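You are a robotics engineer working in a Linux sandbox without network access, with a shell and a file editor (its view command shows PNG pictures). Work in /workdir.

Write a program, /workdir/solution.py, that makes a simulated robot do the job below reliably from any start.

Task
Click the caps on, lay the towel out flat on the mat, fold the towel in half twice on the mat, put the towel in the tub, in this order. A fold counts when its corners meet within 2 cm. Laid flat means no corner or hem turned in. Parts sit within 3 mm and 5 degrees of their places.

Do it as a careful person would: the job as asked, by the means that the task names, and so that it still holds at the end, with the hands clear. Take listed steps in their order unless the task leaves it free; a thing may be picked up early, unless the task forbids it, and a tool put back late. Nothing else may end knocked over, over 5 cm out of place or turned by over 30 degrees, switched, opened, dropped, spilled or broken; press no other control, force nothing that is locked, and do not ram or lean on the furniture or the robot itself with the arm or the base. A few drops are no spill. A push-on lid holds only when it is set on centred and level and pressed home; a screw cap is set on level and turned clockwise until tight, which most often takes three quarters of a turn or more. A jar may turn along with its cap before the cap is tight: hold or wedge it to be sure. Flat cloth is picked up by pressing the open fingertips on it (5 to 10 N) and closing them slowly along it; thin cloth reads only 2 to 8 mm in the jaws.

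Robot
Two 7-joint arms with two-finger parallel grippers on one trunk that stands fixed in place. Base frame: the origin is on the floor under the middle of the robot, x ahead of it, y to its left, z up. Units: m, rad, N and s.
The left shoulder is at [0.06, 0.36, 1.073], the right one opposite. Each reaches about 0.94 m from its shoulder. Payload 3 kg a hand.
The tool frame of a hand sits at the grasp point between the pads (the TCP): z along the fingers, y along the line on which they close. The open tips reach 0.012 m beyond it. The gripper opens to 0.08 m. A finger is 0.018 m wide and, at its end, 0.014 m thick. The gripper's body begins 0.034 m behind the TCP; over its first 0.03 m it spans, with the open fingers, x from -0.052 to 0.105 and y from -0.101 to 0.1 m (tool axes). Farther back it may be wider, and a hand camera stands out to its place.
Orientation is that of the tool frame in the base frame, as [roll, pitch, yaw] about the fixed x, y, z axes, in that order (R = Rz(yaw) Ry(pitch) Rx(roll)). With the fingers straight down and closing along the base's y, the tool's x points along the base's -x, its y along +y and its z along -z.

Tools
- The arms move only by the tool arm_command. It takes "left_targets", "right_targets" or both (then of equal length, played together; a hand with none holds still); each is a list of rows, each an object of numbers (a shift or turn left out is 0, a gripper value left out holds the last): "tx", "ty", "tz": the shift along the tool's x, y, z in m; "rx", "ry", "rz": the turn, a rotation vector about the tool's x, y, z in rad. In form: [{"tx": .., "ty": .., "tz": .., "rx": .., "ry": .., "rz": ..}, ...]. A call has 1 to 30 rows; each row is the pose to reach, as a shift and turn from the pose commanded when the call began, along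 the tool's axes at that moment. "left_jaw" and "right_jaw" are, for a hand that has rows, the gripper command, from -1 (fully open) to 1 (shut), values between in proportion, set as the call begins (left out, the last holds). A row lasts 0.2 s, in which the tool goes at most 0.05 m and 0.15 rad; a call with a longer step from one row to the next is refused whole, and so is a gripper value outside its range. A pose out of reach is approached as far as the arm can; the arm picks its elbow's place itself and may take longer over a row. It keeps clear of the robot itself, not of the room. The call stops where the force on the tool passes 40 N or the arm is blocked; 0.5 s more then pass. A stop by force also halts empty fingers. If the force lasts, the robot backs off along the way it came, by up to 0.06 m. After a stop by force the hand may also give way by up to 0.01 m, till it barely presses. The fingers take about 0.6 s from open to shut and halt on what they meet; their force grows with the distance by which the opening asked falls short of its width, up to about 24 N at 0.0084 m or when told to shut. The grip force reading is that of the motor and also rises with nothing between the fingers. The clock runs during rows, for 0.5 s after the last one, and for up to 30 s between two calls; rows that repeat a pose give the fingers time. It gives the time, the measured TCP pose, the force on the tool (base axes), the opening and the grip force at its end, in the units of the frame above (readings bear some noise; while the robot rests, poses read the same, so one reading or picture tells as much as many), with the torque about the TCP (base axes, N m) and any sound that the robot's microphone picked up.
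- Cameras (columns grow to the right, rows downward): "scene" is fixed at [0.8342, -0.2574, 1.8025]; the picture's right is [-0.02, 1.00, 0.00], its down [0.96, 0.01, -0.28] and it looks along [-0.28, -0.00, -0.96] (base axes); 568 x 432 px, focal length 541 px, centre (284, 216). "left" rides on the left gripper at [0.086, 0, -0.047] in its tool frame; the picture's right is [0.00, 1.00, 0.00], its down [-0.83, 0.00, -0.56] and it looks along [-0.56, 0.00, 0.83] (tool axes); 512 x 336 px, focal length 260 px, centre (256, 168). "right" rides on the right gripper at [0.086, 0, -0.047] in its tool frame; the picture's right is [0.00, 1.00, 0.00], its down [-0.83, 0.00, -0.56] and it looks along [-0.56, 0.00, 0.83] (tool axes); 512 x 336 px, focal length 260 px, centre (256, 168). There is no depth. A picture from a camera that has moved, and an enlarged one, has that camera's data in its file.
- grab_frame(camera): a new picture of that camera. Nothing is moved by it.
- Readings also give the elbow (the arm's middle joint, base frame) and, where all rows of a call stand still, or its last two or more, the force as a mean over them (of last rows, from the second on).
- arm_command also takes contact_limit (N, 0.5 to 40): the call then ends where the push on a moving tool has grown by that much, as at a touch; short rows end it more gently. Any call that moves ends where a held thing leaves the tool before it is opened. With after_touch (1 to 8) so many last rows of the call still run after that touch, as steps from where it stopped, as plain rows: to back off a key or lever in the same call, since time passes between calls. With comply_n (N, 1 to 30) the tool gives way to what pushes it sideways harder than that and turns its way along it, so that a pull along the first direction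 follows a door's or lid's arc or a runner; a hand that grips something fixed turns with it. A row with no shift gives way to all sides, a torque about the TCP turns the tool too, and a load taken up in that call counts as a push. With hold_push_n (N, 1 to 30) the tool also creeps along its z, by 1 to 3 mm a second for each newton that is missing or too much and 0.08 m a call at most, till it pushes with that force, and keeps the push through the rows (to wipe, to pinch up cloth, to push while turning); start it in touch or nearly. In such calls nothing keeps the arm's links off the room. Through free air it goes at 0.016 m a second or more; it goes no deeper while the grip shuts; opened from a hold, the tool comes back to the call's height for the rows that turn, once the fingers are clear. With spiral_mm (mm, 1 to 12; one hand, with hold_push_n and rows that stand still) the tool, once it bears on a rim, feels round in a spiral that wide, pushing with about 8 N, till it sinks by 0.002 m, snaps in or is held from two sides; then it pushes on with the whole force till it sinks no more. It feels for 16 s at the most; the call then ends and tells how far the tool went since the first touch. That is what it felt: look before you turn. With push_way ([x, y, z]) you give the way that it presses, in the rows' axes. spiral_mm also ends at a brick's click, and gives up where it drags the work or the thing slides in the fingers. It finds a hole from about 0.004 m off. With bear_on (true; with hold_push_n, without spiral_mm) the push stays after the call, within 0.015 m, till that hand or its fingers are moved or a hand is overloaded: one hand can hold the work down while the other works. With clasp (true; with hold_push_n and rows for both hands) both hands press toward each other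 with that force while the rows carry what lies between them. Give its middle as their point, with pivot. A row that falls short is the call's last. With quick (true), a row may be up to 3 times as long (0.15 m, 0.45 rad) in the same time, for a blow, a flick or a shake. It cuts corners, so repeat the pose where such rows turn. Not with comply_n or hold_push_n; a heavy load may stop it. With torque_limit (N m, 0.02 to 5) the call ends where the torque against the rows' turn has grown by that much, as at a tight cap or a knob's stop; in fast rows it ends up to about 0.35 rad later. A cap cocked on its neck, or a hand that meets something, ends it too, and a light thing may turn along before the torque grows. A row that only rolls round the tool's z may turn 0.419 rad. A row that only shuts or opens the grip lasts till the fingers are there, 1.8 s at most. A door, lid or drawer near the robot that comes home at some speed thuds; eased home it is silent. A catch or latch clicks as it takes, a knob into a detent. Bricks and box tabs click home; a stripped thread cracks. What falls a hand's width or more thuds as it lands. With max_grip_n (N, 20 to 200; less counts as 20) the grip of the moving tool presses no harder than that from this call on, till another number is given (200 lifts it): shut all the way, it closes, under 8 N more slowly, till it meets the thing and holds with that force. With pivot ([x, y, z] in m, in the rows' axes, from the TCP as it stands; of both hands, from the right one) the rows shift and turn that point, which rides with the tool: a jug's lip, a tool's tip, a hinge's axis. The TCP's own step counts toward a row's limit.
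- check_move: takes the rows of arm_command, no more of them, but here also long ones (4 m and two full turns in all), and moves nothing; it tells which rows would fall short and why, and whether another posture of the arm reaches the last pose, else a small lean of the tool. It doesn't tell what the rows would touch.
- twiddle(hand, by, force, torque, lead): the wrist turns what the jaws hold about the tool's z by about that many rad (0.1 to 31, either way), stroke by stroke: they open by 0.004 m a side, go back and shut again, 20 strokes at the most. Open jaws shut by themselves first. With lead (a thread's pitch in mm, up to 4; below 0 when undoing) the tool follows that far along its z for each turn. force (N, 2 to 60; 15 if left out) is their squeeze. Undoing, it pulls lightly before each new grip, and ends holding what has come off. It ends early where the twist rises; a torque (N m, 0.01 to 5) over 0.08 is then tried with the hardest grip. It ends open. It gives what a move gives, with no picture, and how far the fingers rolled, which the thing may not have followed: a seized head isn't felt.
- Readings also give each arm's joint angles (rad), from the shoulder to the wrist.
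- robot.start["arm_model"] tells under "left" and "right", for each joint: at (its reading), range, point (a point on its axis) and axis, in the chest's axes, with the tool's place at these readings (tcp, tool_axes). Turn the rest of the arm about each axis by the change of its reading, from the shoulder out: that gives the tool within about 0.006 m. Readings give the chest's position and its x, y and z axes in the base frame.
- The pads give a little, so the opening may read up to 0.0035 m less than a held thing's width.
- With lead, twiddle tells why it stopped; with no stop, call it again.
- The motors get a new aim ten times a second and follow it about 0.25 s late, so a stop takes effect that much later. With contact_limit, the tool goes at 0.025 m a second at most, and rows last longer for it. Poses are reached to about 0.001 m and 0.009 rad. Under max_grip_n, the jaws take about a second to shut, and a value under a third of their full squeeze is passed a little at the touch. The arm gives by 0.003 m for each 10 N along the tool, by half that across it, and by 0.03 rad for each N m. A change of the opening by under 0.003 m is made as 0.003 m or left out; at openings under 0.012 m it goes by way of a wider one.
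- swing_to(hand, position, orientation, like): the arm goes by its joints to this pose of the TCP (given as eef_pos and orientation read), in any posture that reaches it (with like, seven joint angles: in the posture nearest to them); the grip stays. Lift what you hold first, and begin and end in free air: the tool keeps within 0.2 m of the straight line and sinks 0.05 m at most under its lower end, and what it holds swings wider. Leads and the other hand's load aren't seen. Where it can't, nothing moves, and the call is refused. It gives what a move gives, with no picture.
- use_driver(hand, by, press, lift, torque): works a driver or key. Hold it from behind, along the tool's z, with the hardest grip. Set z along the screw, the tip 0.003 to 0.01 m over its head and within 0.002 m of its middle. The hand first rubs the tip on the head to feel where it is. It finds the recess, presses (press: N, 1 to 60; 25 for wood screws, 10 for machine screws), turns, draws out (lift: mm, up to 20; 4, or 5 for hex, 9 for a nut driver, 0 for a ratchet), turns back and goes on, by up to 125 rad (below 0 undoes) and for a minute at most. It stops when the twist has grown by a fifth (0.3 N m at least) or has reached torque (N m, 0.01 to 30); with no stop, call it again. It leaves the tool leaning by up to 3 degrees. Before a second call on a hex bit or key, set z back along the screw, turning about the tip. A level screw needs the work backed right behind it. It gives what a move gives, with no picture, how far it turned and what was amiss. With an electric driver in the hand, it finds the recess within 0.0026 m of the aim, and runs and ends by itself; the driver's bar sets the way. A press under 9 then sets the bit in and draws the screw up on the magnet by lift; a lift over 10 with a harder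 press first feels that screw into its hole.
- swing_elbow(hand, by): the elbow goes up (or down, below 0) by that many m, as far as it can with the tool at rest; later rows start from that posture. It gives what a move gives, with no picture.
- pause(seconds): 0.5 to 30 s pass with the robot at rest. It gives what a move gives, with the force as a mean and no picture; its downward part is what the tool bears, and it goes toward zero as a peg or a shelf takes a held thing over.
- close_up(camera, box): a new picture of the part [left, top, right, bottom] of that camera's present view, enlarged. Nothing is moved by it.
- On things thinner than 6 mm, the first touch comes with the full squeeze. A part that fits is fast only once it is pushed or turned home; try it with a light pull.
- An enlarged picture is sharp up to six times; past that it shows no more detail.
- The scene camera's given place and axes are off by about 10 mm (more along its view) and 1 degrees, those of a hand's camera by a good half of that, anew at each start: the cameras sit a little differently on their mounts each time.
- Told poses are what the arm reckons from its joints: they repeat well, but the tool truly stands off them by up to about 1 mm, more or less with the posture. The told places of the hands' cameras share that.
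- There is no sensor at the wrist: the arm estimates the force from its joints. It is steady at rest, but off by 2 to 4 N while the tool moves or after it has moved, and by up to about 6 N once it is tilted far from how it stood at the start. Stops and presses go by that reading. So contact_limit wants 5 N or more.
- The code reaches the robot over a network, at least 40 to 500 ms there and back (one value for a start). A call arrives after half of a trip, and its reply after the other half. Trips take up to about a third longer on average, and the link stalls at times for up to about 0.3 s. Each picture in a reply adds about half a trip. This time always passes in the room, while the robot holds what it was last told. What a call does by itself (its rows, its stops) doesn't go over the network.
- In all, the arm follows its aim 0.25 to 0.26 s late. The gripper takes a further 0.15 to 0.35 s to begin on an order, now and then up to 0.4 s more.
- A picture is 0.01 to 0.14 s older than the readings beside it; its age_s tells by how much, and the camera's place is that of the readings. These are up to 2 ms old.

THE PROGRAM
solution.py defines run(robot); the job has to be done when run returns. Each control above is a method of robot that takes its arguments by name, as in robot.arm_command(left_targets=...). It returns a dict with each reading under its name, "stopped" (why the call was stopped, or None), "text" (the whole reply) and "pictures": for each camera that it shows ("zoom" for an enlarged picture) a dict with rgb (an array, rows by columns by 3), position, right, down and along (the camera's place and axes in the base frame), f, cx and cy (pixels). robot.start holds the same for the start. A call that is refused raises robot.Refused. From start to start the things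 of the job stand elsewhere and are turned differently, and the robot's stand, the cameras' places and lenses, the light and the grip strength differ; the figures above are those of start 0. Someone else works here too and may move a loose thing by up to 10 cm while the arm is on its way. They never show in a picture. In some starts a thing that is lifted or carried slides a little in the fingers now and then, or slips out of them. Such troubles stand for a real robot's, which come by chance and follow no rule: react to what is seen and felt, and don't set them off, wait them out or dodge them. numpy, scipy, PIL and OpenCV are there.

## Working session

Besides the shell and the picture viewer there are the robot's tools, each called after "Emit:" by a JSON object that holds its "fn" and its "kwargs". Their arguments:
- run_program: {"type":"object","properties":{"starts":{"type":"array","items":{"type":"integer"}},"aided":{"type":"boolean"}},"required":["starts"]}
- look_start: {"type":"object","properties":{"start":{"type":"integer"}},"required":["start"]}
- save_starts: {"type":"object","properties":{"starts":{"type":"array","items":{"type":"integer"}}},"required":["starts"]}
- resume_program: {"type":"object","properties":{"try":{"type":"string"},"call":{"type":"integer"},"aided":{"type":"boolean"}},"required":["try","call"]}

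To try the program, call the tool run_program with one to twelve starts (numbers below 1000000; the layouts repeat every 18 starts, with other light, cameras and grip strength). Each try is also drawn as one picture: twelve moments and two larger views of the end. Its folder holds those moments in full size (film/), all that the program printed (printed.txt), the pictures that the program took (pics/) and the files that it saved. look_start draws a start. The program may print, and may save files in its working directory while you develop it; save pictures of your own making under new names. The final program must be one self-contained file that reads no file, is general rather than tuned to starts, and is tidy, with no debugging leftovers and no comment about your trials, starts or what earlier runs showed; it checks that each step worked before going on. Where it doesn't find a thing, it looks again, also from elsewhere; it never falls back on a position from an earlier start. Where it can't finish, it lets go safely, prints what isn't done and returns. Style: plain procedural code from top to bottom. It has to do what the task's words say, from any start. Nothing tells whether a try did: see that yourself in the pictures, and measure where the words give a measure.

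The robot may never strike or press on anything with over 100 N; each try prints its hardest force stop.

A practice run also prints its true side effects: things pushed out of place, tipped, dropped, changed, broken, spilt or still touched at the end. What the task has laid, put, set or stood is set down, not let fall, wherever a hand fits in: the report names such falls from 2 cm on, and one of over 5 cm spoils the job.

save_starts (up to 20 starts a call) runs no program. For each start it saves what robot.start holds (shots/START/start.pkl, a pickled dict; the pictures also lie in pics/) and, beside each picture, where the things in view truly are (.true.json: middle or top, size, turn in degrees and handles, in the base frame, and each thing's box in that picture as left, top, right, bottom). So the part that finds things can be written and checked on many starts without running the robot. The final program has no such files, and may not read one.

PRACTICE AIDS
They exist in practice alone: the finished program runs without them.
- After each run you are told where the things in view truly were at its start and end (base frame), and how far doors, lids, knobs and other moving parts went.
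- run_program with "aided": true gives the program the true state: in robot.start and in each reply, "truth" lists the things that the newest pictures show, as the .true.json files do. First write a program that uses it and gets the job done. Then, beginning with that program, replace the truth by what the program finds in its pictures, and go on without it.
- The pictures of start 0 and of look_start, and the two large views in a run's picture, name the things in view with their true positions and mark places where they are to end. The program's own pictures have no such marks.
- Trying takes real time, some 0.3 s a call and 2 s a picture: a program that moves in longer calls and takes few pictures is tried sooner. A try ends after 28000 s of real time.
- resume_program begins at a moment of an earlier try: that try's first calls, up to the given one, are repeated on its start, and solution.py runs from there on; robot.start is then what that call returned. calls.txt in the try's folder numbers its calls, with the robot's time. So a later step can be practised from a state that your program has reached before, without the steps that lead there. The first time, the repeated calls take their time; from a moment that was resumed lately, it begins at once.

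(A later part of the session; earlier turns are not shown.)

```bash
cd /workdir && wc -l src/*.py && cat src/a_base.py
```

```text
  520 src/a_base.py
  267 src/b_caps.py
  784 src/c_cloth.py
  333 src/d_fold.py
 1904 total
"""Click the port caps on, lay the towel flat on the mat, fold it twice and put it in the tub.

A hand's pose is [x, y, z, yaw, lean_x, lean_y]: the TCP, the turn about the vertical (0: closing
along y, camera on the robot's side) and how far the fingers lean toward +x and +y (rad).
"""
import itertools
from types import SimpleNamespace

import cv2
import numpy as np
from scipy.optimize import least_squares
from scipy.spatial.transform import Rotation

TABLE = 0.74
MAT_TOP = 0.741
MAT_SIDE = 0.36
TIP = 0.012                     # the fingertips reach this far beyond the TCP
SIDES = ("left", "right")
OTHER = {"left": "right", "right": "left"}
INWARD = {"left": -1, "right": 1}
CHEST = np.array([0.0, 0.0, 1.073])
SHOULDER = {side: CHEST + [0.06, -0.36 * INWARD[side], 0.0] for side in SIDES}
FINGERS_DOWN = np.diag([-1.0, 1.0, -1.0])

# The bench around the mat's middle, as boxes (x from, x to, y from, y to, top).
BENCH = np.array([
    [-2.0, 2.0, -1.0, -0.395, 3.0],         # wall
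    [-0.35, 1.0, 0.555, 1.5, 0.88],         # side counter
    [-0.15, 0.6, 0.585, 1.5, 0.96],         # things on the counter
    [0.05, 0.6, 0.61, 1.5, 1.22],           # press
    [0.33, 0.7, -0.21, 0.21, 1.01],         # leaflet
    [0.22, 0.27, -0.165, -0.115, 0.815],    # filter bell
    [0.22, 0.29, -0.09, 0.06, 0.78],        # filter base
    [0.245, 0.265, -0.025, -0.005, 0.867],  # its stem
    [0.22, 0.25, 0.085, 0.115, 0.79],       # new screen
    [0.235, 0.265, 0.145, 0.175, 0.79],     # burnt screen
    [0.26, 0.30, 0.20, 0.24, 0.751],        # screen retainer
    [0.135, 0.225, -0.33, -0.21, 0.77],     # scrap tray
])

W = SimpleNamespace()           # the robot, its last readings and what has been found so far


class Unfinished(Exception):
    """A step could not be done."""


# ---------------------------------------------------------------- geometry

def unit(v):
    v = np.asarray(v, float)
    return v / max(np.linalg.norm(v), 1e-9)


def heading(v):
    return float(np.arctan2(v[1], v[0]))


def toward(angle):
    return np.array([np.cos(angle), np.sin(angle)])


def left_of(v):
    return np.array([-v[1], v[0]])


def wrap(angle, period=2 * np.pi):
    return (angle + period / 2) % period - period / 2


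def pose_at(xy, z, yaw=0.0, lean=(0.0, 0.0)):
    return np.array([xy[0], xy[1], z, yaw, lean[0], lean[1]], float)


def raised(pose, by):
    return pose + [0, 0, by, 0, 0, 0]


def axes_of(pose):
    """The tool's axes at a pose, or at each of several."""
    pose = np.asarray(pose)
    lean = Rotation.from_rotvec(pose[..., [5, 4, 3]] * [1, -1, 0])
    return (lean * Rotation.from_rotvec(pose[..., 3:4] * [0, 0, 1])).as_matrix() @ FINGERS_DOWN


# ---------------------------------------------------------------- room for the arms

def arm_frames(side, joints):
    """For rows of joint angles: a point on each joint's axis, the axes, the TCP and the tool's axes."""
    model = W.robot.start["arm_model"][side]
    turn, shift = np.tile(np.eye(3), (len(joints), 1, 1)), np.tile(CHEST, (len(joints), 1))
    points, axes = [], []
    for angle, point, axis in zip((joints - model["at"]).T, model["point"], model["axis"]):
        points.append(turn @ point + shift)
        axes.append(turn @ axis)
        cross = np.cross(np.eye(3), axis)
        angle = angle[:, None, None]
        turn = turn @ (np.eye(3) + np.sin(angle) * cross + (1 - np.cos(angle)) * (cross @ cross))
        shift = points[-1] - turn @ point
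    return (np.stack(points, 1), np.stack(axes, 1), turn @ model["tcp"] + shift,
            turn @ np.transpose(model["tool_axes"]))


def posture(side, poses, tuck=0.0):
    """Joint angles for poses, with the elbow up and `tuck` m inward, and how far each falls short."""
    poses = np.atleast_2d(poses)
    wanted, limits = axes_of(poses), np.array(W.robot.start["arm_model"][side]["range"])
    out = poses[:, :2] - 0.207 * wanted[:, :2, 2] - SHOULDER[side][:2]
    bearing = np.arctan2(out[:, 1], out[:, 0])
    inward = INWARD[side] * np.c_[-np.sin(bearing), np.cos(bearing), 0 * bearing]
    joints = np.tile([8 * tuck, 0.4, -8 * tuck, 2.0, 0.0, 0.8, 0.0], (len(poses), 1))
    joints[:, 0] += INWARD[side] * bearing
    joints[:, 6] += INWARD[side] * (bearing - poses[:, 3])
    easy = np.diag([0, 0, 0.002, 0, 0.004, 0, 0])
    for _ in range(16):
        points, axes, tcp, tool = arm_frames(side, joints)
        miss = np.c_[poses[:, :3] - tcp, 0.15 * np.cross(tool, wanted, axis=1).sum(2)]
        elbow = np.cross(axes, points[:, 3:4] - points) @ inward[..., None] * (np.arange(7) < 3)[:, None]
        slopes = np.concatenate([np.cross(axes, tcp[:, None] - points), 0.3 * axes, 0.06 * elbow,
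                                 np.broadcast_to(easy, (len(poses), 7, 7))], 2)
        errors = np.c_[miss, 0.06 * (tuck - ((points[:, 3] - SHOULDER[side]) * inward).sum(1)), -joints @ easy]
        change = np.linalg.solve(slopes @ slopes.transpose(0, 2, 1) + 2e-5 * np.eye(7), slopes @ errors[..., None])[..., 0]
        joints = joints + change / np.maximum(1, abs(change).max(1, keepdims=True) / 0.4)
        joints = np.clip(joints, limits[:, 0] + [0.1, 0.1, 0.1, 0.55, 0.1, 0.1, 0.1], limits[:, 1] - 0.06)
    return joints, np.linalg.norm(miss, axis=1)


def followed(side, joints, start, end):
    """The postures that the arm passes on a straight way, and how far it falls short at the end."""
    limits = np.array(W.robot.start["arm_model"][side]["range"])
    steps = 2 + int(np.linalg.norm(end[:3] - start[:3]) / 0.02 + np.linalg.norm(end[3:] - start[3:]) / 0.1)
    poses, path = np.linspace(start, end, steps), []
    for position, wanted in zip(poses[:, :3], axes_of(poses)):
        for _ in range(3):
            points, axes, tcp, tool = (part[0] for part in arm_frames(side, joints[None]))
            miss = np.r_[position - tcp, 0.5 * np.cross(tool, wanted, axis=0).sum(1)]
            free = (joints > limits[:, 0]) & (joints < limits[:, 1])
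            slopes = np.c_[np.cross(axes, tcp - points), axes] * np.where(free, 1, 0.1)[:, None]
            change = slopes @ np.linalg.solve(slopes.T @ slopes + 1e-4 * np.eye(6), miss)
            joints = np.clip(joints + change * np.where(free, 1, 0.1), limits[:, 0], limits[:, 1])
        path.append(joints)
    return np.array(path), float(np.linalg.norm(miss * [1, 1, 1, 0.2, 0.2, 0.2]))


def hand_balls(gap):
    """Balls (x, y, z, radius) in tool axes that cover the hand; the last six are the fingers."""
    balls = [(x, y, z, 0.008) for x in (-0.018, 0.018) for y in np.linspace(-0.093, 0.093, 11)
             for z in (-0.042, -0.09)]
    balls += [(-0.044, y, z, 0.008) for y in (-0.01, 0.01) for z in (-0.046, -0.07)]
    balls += [(0.09, 0, -0.054, 0.02), (0.055, 0, -0.068, 0.012), (0, 0, -0.13, 0.048)]
    balls += [(0, way * (gap / 2 + out), z, 0.009) for way in (-1, 1)
              for out, z in ((0.006, 0.002), (0.008, -0.012), (0.016, -0.027))]
    return np.array(balls)


def arm_balls(side, joints, gap):
    """For rows of joint angles, the centres and radii of balls that cover the links and the hand."""
    points, axes, tcp, tool = arm_frames(side, joints)
    elbow, wrist, forearm, along = points[:, 3], points[:, 5], INWARD[side] * axes[:, 4], tool[..., 2]
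    across = -INWARD[side] * np.cross(along, tcp - wrist) / 0.088
    links = [(tcp - 0.207 * along, 0.05), (tcp - 0.257 * along, 0.048), (wrist, 0.06),
             (wrist + 0.075 * across, 0.055), (wrist - 0.12 * forearm + 0.07 * across, 0.04),
             (wrist - 0.24 * forearm, 0.065), (elbow + 0.065 * axes[:, 3], 0.065),
             (elbow - 0.065 * axes[:, 3], 0.065)]
    hand = hand_balls(gap)
    centres = np.concatenate([np.stack([centre for centre, _ in links], 1),
                              tcp[:, None] + hand[:, :3] @ tool.transpose(0, 2, 1)], 1)
    return centres, np.r_[[radius + 0.01 for _, radius in links], hand[:, 3]]


def box_gap(centres, radii, boxes):
    """For each set of balls, the least distance to boxes that stand up from the floor."""
    p = centres[..., None, :]
    d = np.stack([np.maximum(boxes[:, 0] - p[..., 0], p[..., 0] - boxes[:, 1]),
                  np.maximum(boxes[:, 2] - p[..., 1], p[..., 1] - boxes[:, 3]),
                  p[..., 2] - boxes[:, 4]], -1)
    outside = np.linalg.norm(np.maximum(d, 0), axis=-1) + np.minimum(d.max(-1), 0)
    return (outside - radii[:, None]).min((-1, -2))


def clearance(side, joints, gap=0.0, things=None):
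    """For rows of joint angles, the arm's least distance from the bench and the things on it."""
    centres, radii = arm_balls(side, joints, gap)
    gaps = [box_gap(centres - [*W.mat, 0], radii, BENCH), (centres[..., 2] - radii)[:, :-6].min(1) - TABLE + 0.004]
    for middle, yaw, boxes in W.things.values() if things is None else things:
        turn = Rotation.from_rotvec([0, 0, yaw]).as_matrix()
        gaps.append(box_gap((centres - [*middle, 0]) @ turn, radii, boxes))
    return np.min(gaps, 0)


def room(side, poses, gap=0.0, things=None, tuck=0.0):
    """The clearance at each pose; below zero also where the pose is out of reach."""
    joints, miss = posture(side, poses, tuck)
    return np.where(miss < 0.001, clearance(side, joints, gap, things), -0.01 - miss)


def room_between(joints):
    """The least distance between the two arms, for rows of joint angles ({side: rows})."""
    (a, a_radii), (b, b_radii) = (arm_balls(side, np.atleast_2d(joints[side]), 0.05) for side in SIDES)
    return (np.linalg.norm(a[:, :, None] - b[:, None], axis=-1) - a_radii[:, None] - b_radii).min((1, 2))


def way_room(ways, starts):
    """The least room that the arms have on their ways ({side: poses}) from postures ({side: joints})."""
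    paths, space = {side: joints_of(side) for side in SIDES}, 0.012
    for side, way in ways.items():
        path = [starts[side][None]]
        for start, end in zip(way, way[1:]):
            leg, miss = followed(side, path[-1][-1], start, end)
            path.append(leg[np.linspace(0, len(leg) - 1, 7, dtype=int)[1:]])
            space = min(space, 0.012 - 3 * max(miss - 0.002, 0))
        paths[side] = np.vstack(path)
        space = min(space, clearance(side, paths[side], 0.03).min())
    return min(space, room_between(paths).min())


def within_reach(side, pose):
    """The pose, leaned away from the shoulder or toward it as far as is needed to reach it."""
    distance = np.linalg.norm(pose[:3] - SHOULDER[side])
    if 0.37 < distance < 0.55:
        return pose
    out = unit(pose[:2] - SHOULDER[side][:2]) * (1.2 if distance > 0.5 else -0.5)
    leaned = pose + np.outer(np.linspace(0, 1, 25), [0, 0, 0, 0, *out])
    return leaned[np.maximum(posture(side, leaned)[1], 0.0008).argmin()]


# ---------------------------------------------------------------- motion

def call(control, **arguments):
    reply = getattr(W.robot, control)(**arguments)
    W.now.update(reply)
    W.snaps += "snap" in reply.get("heard", "")
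    return reply


def measured(side):
    axes = Rotation.from_euler("xyz", W.now[side + "_orientation"]).as_matrix()
    return np.array(W.now[side + "_eef_pos"]), axes


def joints_of(side):
    return np.array(W.now[side + "_joint angles"])


def pose_of(side):
    position, axes = measured(side)
    lean = unit(axes[:2, 2]) * np.arccos(np.clip(-axes[2, 2], -1, 1))
    upright = axes_of(pose_at((0, 0), 0, 0, lean)) @ FINGERS_DOWN
    yaw = heading(-(upright.T @ axes)[:, 0])
    guess = heading(position - SHOULDER[side]) - INWARD[side] * joints_of(side)[6]
    return np.array([*position, guess + wrap(yaw - guess), *lean])


def opening(side):
    return W.now[side + "_finger_gap"]


def jaw_value(gap):
    return float(np.clip(1 - gap / 0.04, -1, 1))


def row_to(origin, pose):
    position, axes = origin
    shift = axes.T @ (pose[:3] - position)
    turn = Rotation.from_matrix(axes.T @ axes_of(pose)).as_rotvec()
    return dict(zip(("tx", "ty", "tz", "rx", "ry", "rz"), map(float, (*shift, *turn))))


def move(ways, step=0.045, gaps=None, rest=0, **options):
    """Take hands through their poses together ({side: poses}); returns why it stopped, if it did."""
    ways = {side: np.vstack([pose_of(side), poses]) for side, poses in ways.items()}
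    legs = np.diff(np.stack(list(ways.values())), axis=1)
    cost = np.maximum(np.linalg.norm(legs[..., :3], axis=-1) / step,
                      np.linalg.norm(legs[..., 3:], axis=-1) / 0.13).max(0) + 1e-6
    knots = np.r_[0, np.cumsum(cost)]
    times = np.linspace(0, knots[-1], int(np.ceil(knots[-1])) + 1)[1:]
    times = np.r_[times, [knots[-1]] * rest]
    paths = {side: np.stack([np.interp(times, knots, column) for column in way.T], 1)
             for side, way in ways.items()}
    origins = {side: measured(side) for side in ways}
    options.update({side + "_jaw": jaw_value(gap) for side, gap in (gaps or {}).items()})
    for first in range(0, len(times), 30):
        part = {side: path[first:first + 30] for side, path in paths.items()}
        rows = {side + "_targets": [row_to(origins[side], pose) for pose in part[side]] for side in ways}
        stopped = call("arm_command", **rows, **options)["stopped"]
        if stopped:
            return stopped
        origins = {side: (part[side][-1, :3], axes_of(part[side][-1])) for side in ways}
    return None


def stand(sides, rows=1, gap=None, **options):
    """Keep hands where they are for some rows, with a new opening if one is given."""
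    for side in sides:
        options[side + "_targets"] = [{"tz": 0.0}] * rows
        if gap is not None:
            options[side + "_jaw"] = jaw_value(gap)
    return call("arm_command", **options)


def swing(side, pose, joints):
    """Take a hand to a pose by its joints, so that the arm ends in a known posture; if need be, a little further out first."""
    for out in (0.0, 0.04, 0.08):
        aim = within_reach(side, pose + pose_at((out, 0.0), 0.0)) if out else pose
        angles = Rotation.from_matrix(axes_of(aim)).as_euler("xyz")
        try:
            call("swing_to", hand=side, position=aim[:3].tolist(), orientation=angles.tolist(), like=joints.tolist())
        except W.robot.Refused as e:
            say('REFUSED', out, e)
            continue
        if not out:
            return
        break
    move({side: pose})


def travel(side, goal, gap=None, height=0.90, tuck=0.0, above=0.0):
    """Take a hand to a pose, or to a point `above` it, by a way that is clear of the room and the other arm."""
    here, hover, ways = pose_of(side), raised(goal, above), []
    arrived = followed(side, posture(side, goal, tuck)[0][0], goal, hover)[0][-1]
    for lift, inset in ((0, 0), (0, 0.05), (0.03, 0.05), (0.03, 0.1), (0.08, 0.1), (0.15, 0.15)):
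        ends, legs, short = [], [], 0.0
        for pose, joints in ((here, joints_of(side)), (hover, arrived)):
            end = pose.copy()
            if end[2] < height + lift + 0.03 * bool(inset):
                end[:3] = *(end[:2] + inset * unit(W.mat + [-0.05, 0] - end[:2])), max(end[2], height + lift)
                end = within_reach(side, end)
            leg, miss = followed(side, joints, pose, end)
            ends, legs, short = ends + [end], legs + [leg], max(short, miss - 0.002)
        path = np.vstack([legs[0][1:], np.linspace(legs[0][-1], legs[1][-1], 16), legs[1][:0:-1]])
        crossing = slice(len(legs[0]), len(legs[0]) + 14)
        space = min(clearance(side, path[crossing], 0.06).min(), clearance(side, path).min() + 0.012, 0.012,
                    room_between({side: path, OTHER[side]: joints_of(OTHER[side])}).min() + 0.02) - 3 * short
        ways.append((space, ends, legs[1][-1]))
        if space == 0.012:
            break
    space, ends, joints = max(ways, key=lambda way: way[0])
    if space < 0.008: say('tight way', space)
    if np.linalg.norm(ends[0] - here) > 0.005:
        move({side: ends[0]})
    swing(side, ends[1], joints)
    if gap is not None or np.linalg.norm(ends[1] - hover) > 0.001:
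        move({side: hover}, gaps=None if gap is None else {side: gap})


def parking(side):
    """A pose from which the arm hides nothing on the mat and leaves the other arm its room."""
    if side == "left":
        return pose_at((0.38, W.mat[1] + 0.56), 1.08, -np.pi / 2)
    return pose_at((0.44, min(W.mat[1] - 0.22, -0.37)), 1.02)


def holds_cloth(side):
    return 0.0011 < opening(side) < 0.022


def park(*sides):
    """Take hands out of the way, unless they hold the towel."""
    for side in sides:
        if not holds_cloth(side) and np.linalg.norm(pose_of(side)[:3] - parking(side)[:3]) > 0.01:
            travel(side, parking(side))


# ---------------------------------------------------------------- cameras

def colour_cast(rgb):
    """The tint that a camera gives to the grey things which fill most of its view."""
    pixels = cv2.blur(rgb.astype(np.float32), (5, 5))[::4, ::4].reshape(-1, 3)
    pixels = pixels[(pixels.min(1) > 50) & (pixels.max(1) < 245)]
    tints, cast = pixels / pixels.mean(1, keepdims=True), np.ones(3, np.float32)
    for spread in (0.16, 0.08, 0.04):
        grey = abs(tints - cast).max(1) < spread
        if grey.sum() > 100:
            cast = np.median(tints[grey], 0)
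    return cast


def corrected(picture, camera, error=None):
    """A picture with its camera's true place, from the error of the mount (turn, shift)."""
    error = W.error[camera] if error is None else error
    axes = np.stack([picture["right"], picture["down"], picture["along"]], 1)
    return SimpleNamespace(rgb=picture["rgb"], told=picture, camera=camera, f=picture["f"],
                           centre=np.array([picture["cx"], picture["cy"]]) - 0.5,
                           eye=picture["position"] + axes @ error[3:],
                           axes=axes @ cv2.Rodrigues(np.array(error[:3], float))[0])


def look(camera):
    return corrected(call("grab_frame", camera=camera)["pictures"][camera], camera)


def expected_view(side, position, axes):
    """The camera of a hand whose tool is at this position, with these axes."""
    start = W.robot.start
    view = corrected(start["pictures"][side], side)
    turn = axes @ Rotation.from_euler("xyz", start[side + "_orientation"]).as_matrix().T
    view.eye, view.axes = position + turn @ (view.eye - start[side + "_eef_pos"]), turn @ view.axes
    return view


def close_look(camera, points, margin):
    """An enlarged picture of the part of a hand camera's view that holds the points."""
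    view = expected_view(camera, *measured(camera))
    pixels, size = project(view, points), np.array(view.rgb.shape[1::-1])
    low = np.clip(pixels.min(0) - margin, 0, size - 40)
    high = np.clip(pixels.max(0) + margin, low + 40, size)
    reply = call("close_up", camera=camera, box=[int(v) for v in (*low, *high)])
    return corrected(reply["pictures"]["zoom"], camera)


def project(view, points):
    local = (np.asarray(points, float) - view.eye) @ view.axes
    return view.centre + view.f * local[..., :2] / np.maximum(local[..., 2:], 1e-3)


def on_plane(view, pixels, z):
    flat = (np.asarray(pixels, float) - view.centre) / view.f
    rays = np.concatenate([flat, np.ones_like(flat[..., :1])], -1) @ view.axes.T
    return view.eye[:2] + rays[..., :2] * (z - view.eye[2]) / np.minimum(rays[..., 2:], -1e-3)


def from_above(view, image, corner, size, z, cell):
    """An image of the view laid onto the plane at z: rows run along x, columns along y."""
    x, y = np.meshgrid(*(corner[i] + np.arange(0, size[i], cell) for i in (0, 1)), indexing="ij")
    pixels = project(view, np.stack([x, y, np.full_like(x, z)], -1)).astype(np.float32)
    return cv2.remap(image, pixels[..., 0], pixels[..., 1], cv2.INTER_LINEAR)


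def channels(view):
    smooth = cv2.GaussianBlur(view.rgb.astype(np.float32), (0, 0), 0.7) / W.cast[view.camera]
    return smooth[..., 0], smooth[..., 1], smooth[..., 2]


def contours_of(mask, least=0):
    found = cv2.findContours(mask.astype(np.uint8), cv2.RETR_EXTERNAL, cv2.CHAIN_APPROX_NONE)[0]
    return sorted((c[:, 0] for c in found if cv2.contourArea(c) > least), key=cv2.contourArea, reverse=True)


def looking(side, target, yaw, distance, slant):
    """The pose from which the hand's camera sees a point, looking `slant` off the vertical."""
    pose = pose_at(target, 0, yaw, (slant - 0.597) * toward(yaw))
    sight = np.r_[np.sin(slant) * toward(yaw), -np.cos(slant)]
    pose[:3] = np.r_[target[:2], TABLE] - distance * sight - axes_of(pose) @ [0.086, 0, -0.047]
    return within_reach(side, pose)


# ---------------------------------------------------------------- the mat, and the cameras' true places

def greenness(view):
    r, g, b = channels(view)
    return np.where(g > 0.93 * b, (g - r) / (g + r + 10), 0).astype(np.float32)


def rough_mat(views):
    """The middle of the square that holds the most green, or None."""
    corner, cell = np.array([0.1, -1.0]), 0.004
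    green = np.max([from_above(view, greenness(view), corner, (1.0, 1.6), MAT_TOP, cell) > 0.16
                    for view in views], 0)
    cover = cv2.blur(green.astype(np.float32), (int(MAT_SIDE / cell),) * 2, borderType=cv2.BORDER_CONSTANT)
    if cover.max() < 0.4:
        return None
    return corner + cell * np.argwhere(cover > cover.max() - 0.01).mean(0)


def mat_edge(view):
    """Pixels on the outline of the mat."""
    r, g, _ = channels(view)
    excess = (g - r) * cv2.dilate(np.uint8(greenness(view) > 0.16), np.ones((5, 5)))
    plateau = cv2.dilate(cv2.blur(excess, (3, 3)), np.ones((9, 9)))
    outline = contours_of(cv2.resize(excess - 0.5 * plateau, None, fx=2, fy=2) > 0)[0][::6] / 2 - 0.25
    inside = (outline > 2).all(1) & (outline < np.array(view.rgb.shape[1::-1]) - 3).all(1)
    return outline[inside]


def fit_cameras(views):
    """Fit the mat's place, the hand cameras' mounts and the blur of edges to the mat's outline."""
    edges = [(SIDES.index(view.camera), view.told, mat_edge(view)) for view in views]

    def misfit(x):
        parts = [x[2:3] / 0.002, x[3:15] / np.tile([0.02] * 3 + [0.01] * 3, 2) * 0.3]
        for index, told, pixels in edges:
            view = corrected(told, SIDES[index], x[3 + 6 * index:9 + 6 * index])
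            points = on_plane(view, pixels, MAT_TOP)
            local = (points - x[:2]) @ np.array([toward(x[2]), left_of(toward(x[2]))]).T
            distance = np.hypot(np.linalg.norm(points - view.eye[:2], axis=1), view.eye[2] - MAT_TOP)
            parts.append((abs(local).max(1) - MAT_SIDE / 2) * view.f / distance + 100 * x[15])
        return np.concatenate(parts)

    x = np.r_[W.mat, 0, W.error["left"], W.error["right"], 0.005]
    for scale in (10, 3, 1, 0.5):
        x = least_squares(misfit, x, loss="cauchy", f_scale=scale, x_scale=0.01, max_nfev=25).x
    W.mat, W.error["left"], W.error["right"] = x[:2], x[3:9], x[9:15]
    return np.mean(abs(misfit(x)) < 1)


def find_mat():
    views = [corrected(W.robot.start["pictures"][name], name) for name in W.error]
    W.mat = rough_mat(views)
    if W.mat is None:
        move({side: pose_at((0.42, SHOULDER[side][1] * 0.9), 1.12) for side in SIDES})
        W.mat = rough_mat([look(name) for name in W.error])
    if W.mat is None:
        raise Unfinished("the mat was not found")
    sights = {"left": [((-0.05, 0.06), -1.5, 0.40), ((-0.08, 0.08), -0.8, 0.36), ((-0.13, 0.14), 0.3, 0.2)],
              "right": [((-0.05, -0.03), 0.0, 0.42), ((-0.10, 0.02), 1.2, 0.30), ((-0.12, -0.13), -1.2, 0.2)]}
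    views = []
    for side in SIDES:
        park(OTHER[side])
        for offset, yaw, distance in sights[side]:
            travel(side, looking(side, W.mat + offset, yaw, distance, 0.5))
            views.append(look(side))
    if fit_cameras(views) < 0.5:
        raise Unfinished("the mat's outline does not fit the pictures")


def begin(robot):
    W.robot, W.now, W.things, W.twist, W.snaps = robot, dict(robot.start), {}, {}, 0
    W.mat, W.done, W.leading, W.at_tip = None, 0, 0, {}
    W.error = {name: np.zeros(6) for name in ("scene", *SIDES)}
    W.cast = {name: colour_cast(robot.start["pictures"][name]["rgb"]) for name in W.error}
```

```bash
cd /workdir && cat src/b_caps.py
```

```text
# ---------------------------------------------------------------- finding caps and ports

CAP_RADIUS = 0.010
CAP_HEIGHT = 0.017
PORT_TOP = 0.7875
CAP_HOLD = 0.757                # height of the TCP at a cap on the table
CAP_SEATED = 0.7925             # and with that cap home on its port
LEANS = (0.0, 0.2, -0.2, 0.35, -0.35, 0.5)
PORT_PLACES = 0.038 * np.array([-1.5, -0.5, 0.5, 1.5])
MANIFOLD = np.array([[-0.075, 0.075, -0.02, 0.02, 0.77],
                     *([place - 0.01, place + 0.01, -0.01, 0.01, 0.793] for place in PORT_PLACES)])


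def yellow(view):
    """Where a picture shows the yellow of the caps or the brass of the ports."""
    r, g, b = channels(view)
    return (np.minimum(r, g) - b > 0.22 * np.maximum(r, g) + 4) & (g > 0.68 * r) & (g < 1.1 * r)


def disc_mean(image, radius, inner=0.0):
    """The mean of an image over a disc or ring (in cells) round each point."""
    span = np.arange(-int(radius), int(radius) + 1)
    distance = np.hypot(*np.meshgrid(span, span))
    kernel = np.float32((distance <= radius) & (distance >= inner))
    return cv2.filter2D(np.float32(image), -1, kernel / kernel.sum(), borderType=cv2.BORDER_CONSTANT)


def cylinder_mask(view, xy, low, high, radius):
    """The pixels that an upright cylinder covers."""
    rim = xy + radius * toward(np.linspace(0, 2 * np.pi, 16, endpoint=False)).T
    pixels = project(view, np.vstack([np.c_[rim, [z] * 16] for z in (low, high)]))
    mask = np.zeros(view.rgb.shape[:2], np.uint8)
    return cv2.fillConvexPoly(mask, cv2.convexHull(np.int32(np.clip(pixels, -1e4, 1e4) * 8)), 1, shift=3) > 0


def find_bore(view, near, within=0.004):
    """The middle of an open port's dark bore near a point, or None."""
    cell, half = 0.00025, within + 0.008
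    corner = near - half
    r, g, _ = channels(view)
    light = from_above(view, r + g, corner, (2 * half,) * 2, PORT_TOP, cell)
    core, rim = disc_mean(light, 0.002 / cell), disc_mean(light, 0.0062 / cell, 0.0046 / cell)
    offsets = np.stack(np.indices(light.shape), -1) * cell - half
    darkness = np.where(np.linalg.norm(offsets, axis=-1) < within, core / (rim + 1), 9)
    best = np.unravel_index(darkness.argmin(), light.shape)
    if darkness[best] > 0.6 or core[best] == 0:
        return None
    middle = offsets[best]
    for _ in range(3):
        bore = (np.linalg.norm(offsets - middle, axis=-1) < 0.0046) & (light < 0.7 * core[best] + 0.3 * rim[best])
        if not bore.any():
            return None
        middle = offsets[bore].mean(0)
    return near + middle


def row_of_ports(spots):
    """The places of four evenly spaced ports that lie nearest to four spots."""
    return np.mean(spots, 0) + np.outer(PORT_PLACES, unit(PORT_PLACES @ spots))


def find_ports(view):
    """Find the manifold as an evenly spaced row of four yellow spots; tells which ports are open."""
    cell, corner = 0.001, W.mat + [-0.3, -0.42]
    spots = from_above(view, np.float32(yellow(view)), corner, (0.56, 0.5), PORT_TOP - 0.008, cell)
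    score = cv2.GaussianBlur(disc_mean(spots, 9) - disc_mean(spots, 20, 14), (0, 0), 2)
    peaks = corner + cell * np.argwhere((score == cv2.dilate(score, np.ones((21, 21)))) & (score > 0.15))
    best, least = None, 0.006
    for a, b in itertools.combinations(peaks, 2):
        spots = peaks[np.linalg.norm(row_of_ports([a, a, b, b])[:, None] - peaks, axis=-1).argmin(1)]
        misfit = np.linalg.norm(row_of_ports(spots) - spots, axis=1).max()
        if "manifold" in W.things:
            misfit += min(0.002, 0.1 * np.linalg.norm(spots.mean(0) - W.things["manifold"][0])) - 0.002
        if misfit < least and np.linalg.norm(spots[-1] - spots[0]) > 0.1:
            best, least = spots, misfit
    if best is None:
        return None
    bores = [find_bore(view, spot, 0.005) for spot in best]
    places = np.array([spot if bore is None else bore for spot, bore in zip(best, bores)])
    is_open = np.array([bore is not None for bore in bores])
    along = unit(PORT_PLACES @ places)
    middle = np.average(places - np.outer(PORT_PLACES, along), 0, 1 + 4 * is_open)
    W.things["manifold"] = (middle, heading(along), MANIFOLD)
    return is_open


def ports_now():
    middle, yaw, _ = W.things["manifold"]
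    return middle + np.outer(PORT_PLACES, toward(yaw))


def find_caps(view, middle, reach, cell):
    """The loose caps within reach of a point: where a cap's foot and its top would both be yellow."""
    mask = yellow(view)
    for port in ports_now():
        mask &= ~cylinder_mask(view, port, 0.768, 0.793, 0.0115)
    if has_cap():
        tcp = measured("right")[0]
        mask &= ~cylinder_mask(view, tcp[:2], tcp[2] - 0.02, tcp[2] + 0.005, 0.018)
    corner, score = middle - reach - 0.014, 0.0
    for z in (TABLE + 0.001, TABLE + CAP_HEIGHT - 0.002):
        plane = from_above(view, np.float32(mask), corner, (2 * reach + 0.028,) * 2, z, cell)
        score += disc_mean(plane, 0.0095 / cell) - 0.2 * disc_mean(plane, 0.013 / cell, 0.011 / cell)
    places = corner + cell * np.stack(np.indices(score.shape), -1)
    offsets = places - W.mat
    score[(abs(places - middle).max(-1) > reach) | (offsets[..., 0] > 0.2)
          | ((offsets[..., 0] > 0.135) & (abs(offsets[..., 1] + 0.27) < 0.06))] = 0
    caps = []
    while score.max() > 1.4:
        near = np.linalg.norm(places - places[np.unravel_index(score.argmax(), score.shape)], axis=-1)
        caps.append(places[(near < 0.004) & (score > score.max() - 0.03)].mean(0))
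        score[near < 0.017] = 0
    return caps


# ---------------------------------------------------------------- capping

def survey():
    """Look over the right part of the bench; returns the open ports and the loose caps."""
    caps, is_open = [], None
    for offset, yaw, distance, slant in (((-0.03, -0.24), 0.0, 0.34, 0.2), ((-0.03, -0.26), -1.4, 0.33, 0.4),
                                         ((0.0, -0.12), 0.3, 0.4, 0.4)):
        travel("right", looking("right", W.mat + offset, yaw, distance, slant))
        view = look("right")
        if find_ports(view) is None:
            continue
        seen = find_ports(close_look("right", np.c_[ports_now(), [PORT_TOP] * 4], 20))
        is_open = is_open if seen is None else seen
        caps += [xy for xy in find_caps(view, W.mat + [-0.05, -0.12], 0.3, 0.001)
                 if all(np.linalg.norm(xy - cap) > 0.012 for cap in caps)]
        if is_open is not None and len(caps) + has_cap() == is_open.sum():
            break
    if is_open is None:
        raise Unfinished("the manifold was not found")
    return list(ports_now()[is_open]), caps


def has_cap():
    return 0.015 < opening("right") < 0.023


def holding(hold, above=0.0):
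    """The pose of the right hand for a hold on a cap: it leans about its closing line."""
    return pose_at(hold.xy - hold.shy * toward(hold.yaw), hold.z + 0.006 * abs(hold.lean) + above,
                   hold.yaw, hold.lean * toward(hold.yaw))


def holds_at(xy, z, others, shy=0.0):
    """For each lean, the roomiest hold on a cap among others; `shy` keeps the pads back from its middle."""
    post = np.array([[-0.008, 0.008, -0.008, 0.008, TABLE + CAP_HEIGHT if z < 0.77 else 0.793]])
    things = [(other, 0.0, post) for other in others if np.linalg.norm(other - xy) > 0.01]
    if z < 0.77:
        things.append(W.things["manifold"])
    best = []
    for lean in LEANS:
        options = []
        for tuck in (0.0, 0.1, 0.2):
            holds = [SimpleNamespace(xy=xy, z=z, shy=shy, lean=lean, yaw=yaw, tuck=tuck)
                     for yaw in np.arange(-2.9, 3.0, 0.125)]
            for hold, space in zip(holds, room("right", [holding(hold) for hold in holds], 0.034, things, tuck)):
                hold.merit = min(space, 0.012) - 0.0005 * abs(hold.yaw) - 0.004 * abs(lean) - 0.007 * tuck
            options += holds
        best.append(max(options, key=lambda hold: hold.merit))
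    return best


def go_over(hold, above, gap=None):
    travel("right", holding(hold), gap, 0.825, hold.tuck, above)


def take_cap(hold):
    """Look at a cap from close by and grip it; tells whether it is in the fingers."""
    go_over(hold, 0.06, 0.034)
    seen = find_caps(close_look("right", [[*hold.xy, 0.75]], 70), hold.xy, 0.005, 0.00025)
    say('seen', [xy - hold.xy for xy in seen])
    if not seen or abs(seen[0] - hold.xy).max() > 0.0045:
        return False
    hold.xy = seen[0]
    if not move({"right": [holding(hold, 0.04), holding(hold)]}, step=0.005, contact_limit=8):
        stand(["right"], gap=0.0, max_grip_n=200)
    show('took', 'right')
    move({"right": holding(hold, 0.06)}, step=0.025, gaps=None if has_cap() else {"right": 0.034})
    return has_cap()


def let_go_of_cap():
    stand(["right"], gap=0.03)
    move({"right": raised(pose_of("right"), 0.04)})


def set_cap_down(taken, caps):
    """Stand the cap that is in the fingers on a free place of the mat."""
    spots = [W.mat + (x, y) for x in (0.0, -0.08, 0.06) for y in (-0.08, -0.03, 0.02)]
    spot = max(spots, key=lambda xy: min(0.14, *np.linalg.norm(np.array([*caps, *ports_now()]) - xy, axis=1)))
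    hold = holds_at(spot, taken.z, caps)[LEANS.index(taken.lean)]
    go_over(hold, 0.02)
    move({"right": holding(hold, -0.003)}, step=0.002, contact_limit=5)
    let_go_of_cap()


def press_down(**options):
    stand(["right"], 10, hold_push_n=26, push_way=(-measured("right")[1][2]).tolist(), **options)
    show('pressed %s %d' % (options, W.snaps), 'right')


def push_cap_on(hold):
    """Find the port's bore from close by, set the held cap on it and press until it snaps."""
    go_over(hold, 0.033)
    bore = find_bore(close_look("right", [[*hold.xy, PORT_TOP]], 45), hold.xy, 0.008)
    say('bore', None if bore is None else bore - hold.xy)
    if bore is None or not has_cap():
        return
    hold.xy, snaps = bore, W.snaps
    if move({"right": [holding(hold, 0.018), holding(hold, -0.008)]}, step=0.002, contact_limit=7):
        show('touch %d' % W.snaps, 'right')
        if pose_of("right")[2] > holding(hold, 0.006)[2]:
            press_down(spiral_mm=4)
        if W.snaps == snaps and pose_of("right")[2] < holding(hold, 0.006)[2]:
            press_down()
    if W.snaps > snaps:
        let_go_of_cap()
    else:
        move({"right": holding(hold, 0.04)}, step=0.01)


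def press_caps_home():
    """Press on every cap with shut fingertips."""
    for port in ports_now():
        hold = max(holds_at(port, 0.805, ports_now()), key=lambda hold: hold.merit)
        go_over(hold, 0.02, 0.0)
        if move({"right": holding(hold, -0.007)}, step=0.002, contact_limit=7):
            press_down()
        move({"right": holding(hold, 0.025)})


def cap_the_ports():
    taken = None
    park("left")
    for _ in range(16):
        ports, caps = survey()
        say('survey', len(ports), np.array(caps).round(3).tolist(), W.snaps, has_cap())
        if has_cap():
            set_cap_down(taken, caps)
            continue
        if not ports or not caps:
            break
        sets = holds_at(min(ports, key=lambda xy: xy[1]), CAP_SEATED, ports_now())
        enough = min(0.003, max(hold.merit for hold in sets) - 0.002)
        pairs = [pair for cap in caps for pair in zip(holds_at(cap, CAP_HOLD, caps), sets)]
        taken, seat = max(pairs, key=lambda pair: min(pair[0].merit, pair[1].merit) + 0.1 * pair[0].merit)
        hemmed_in = [cap for cap in caps if abs(cap - W.mat).max() > 0.13]
        if not hemmed_in or (taken.merit > 0.002 and seat.merit > enough):
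            say('plan', taken, seat)
            if take_cap(taken):
                push_cap_on(seat)
        else:
            taken = max((hold for cap in hemmed_in for shy in (0.0, 0.004)
                         for hold in holds_at(cap, CAP_HOLD + 0.004, caps, shy)), key=lambda hold: hold.merit)
            say('aside', taken)
            if take_cap(taken):
                set_cap_down(taken, caps)
    if ports:
        raise Unfinished(f"{len(ports)} of the ports have no cap")
    if W.snaps < len(PORT_PLACES):
        press_caps_home()
```

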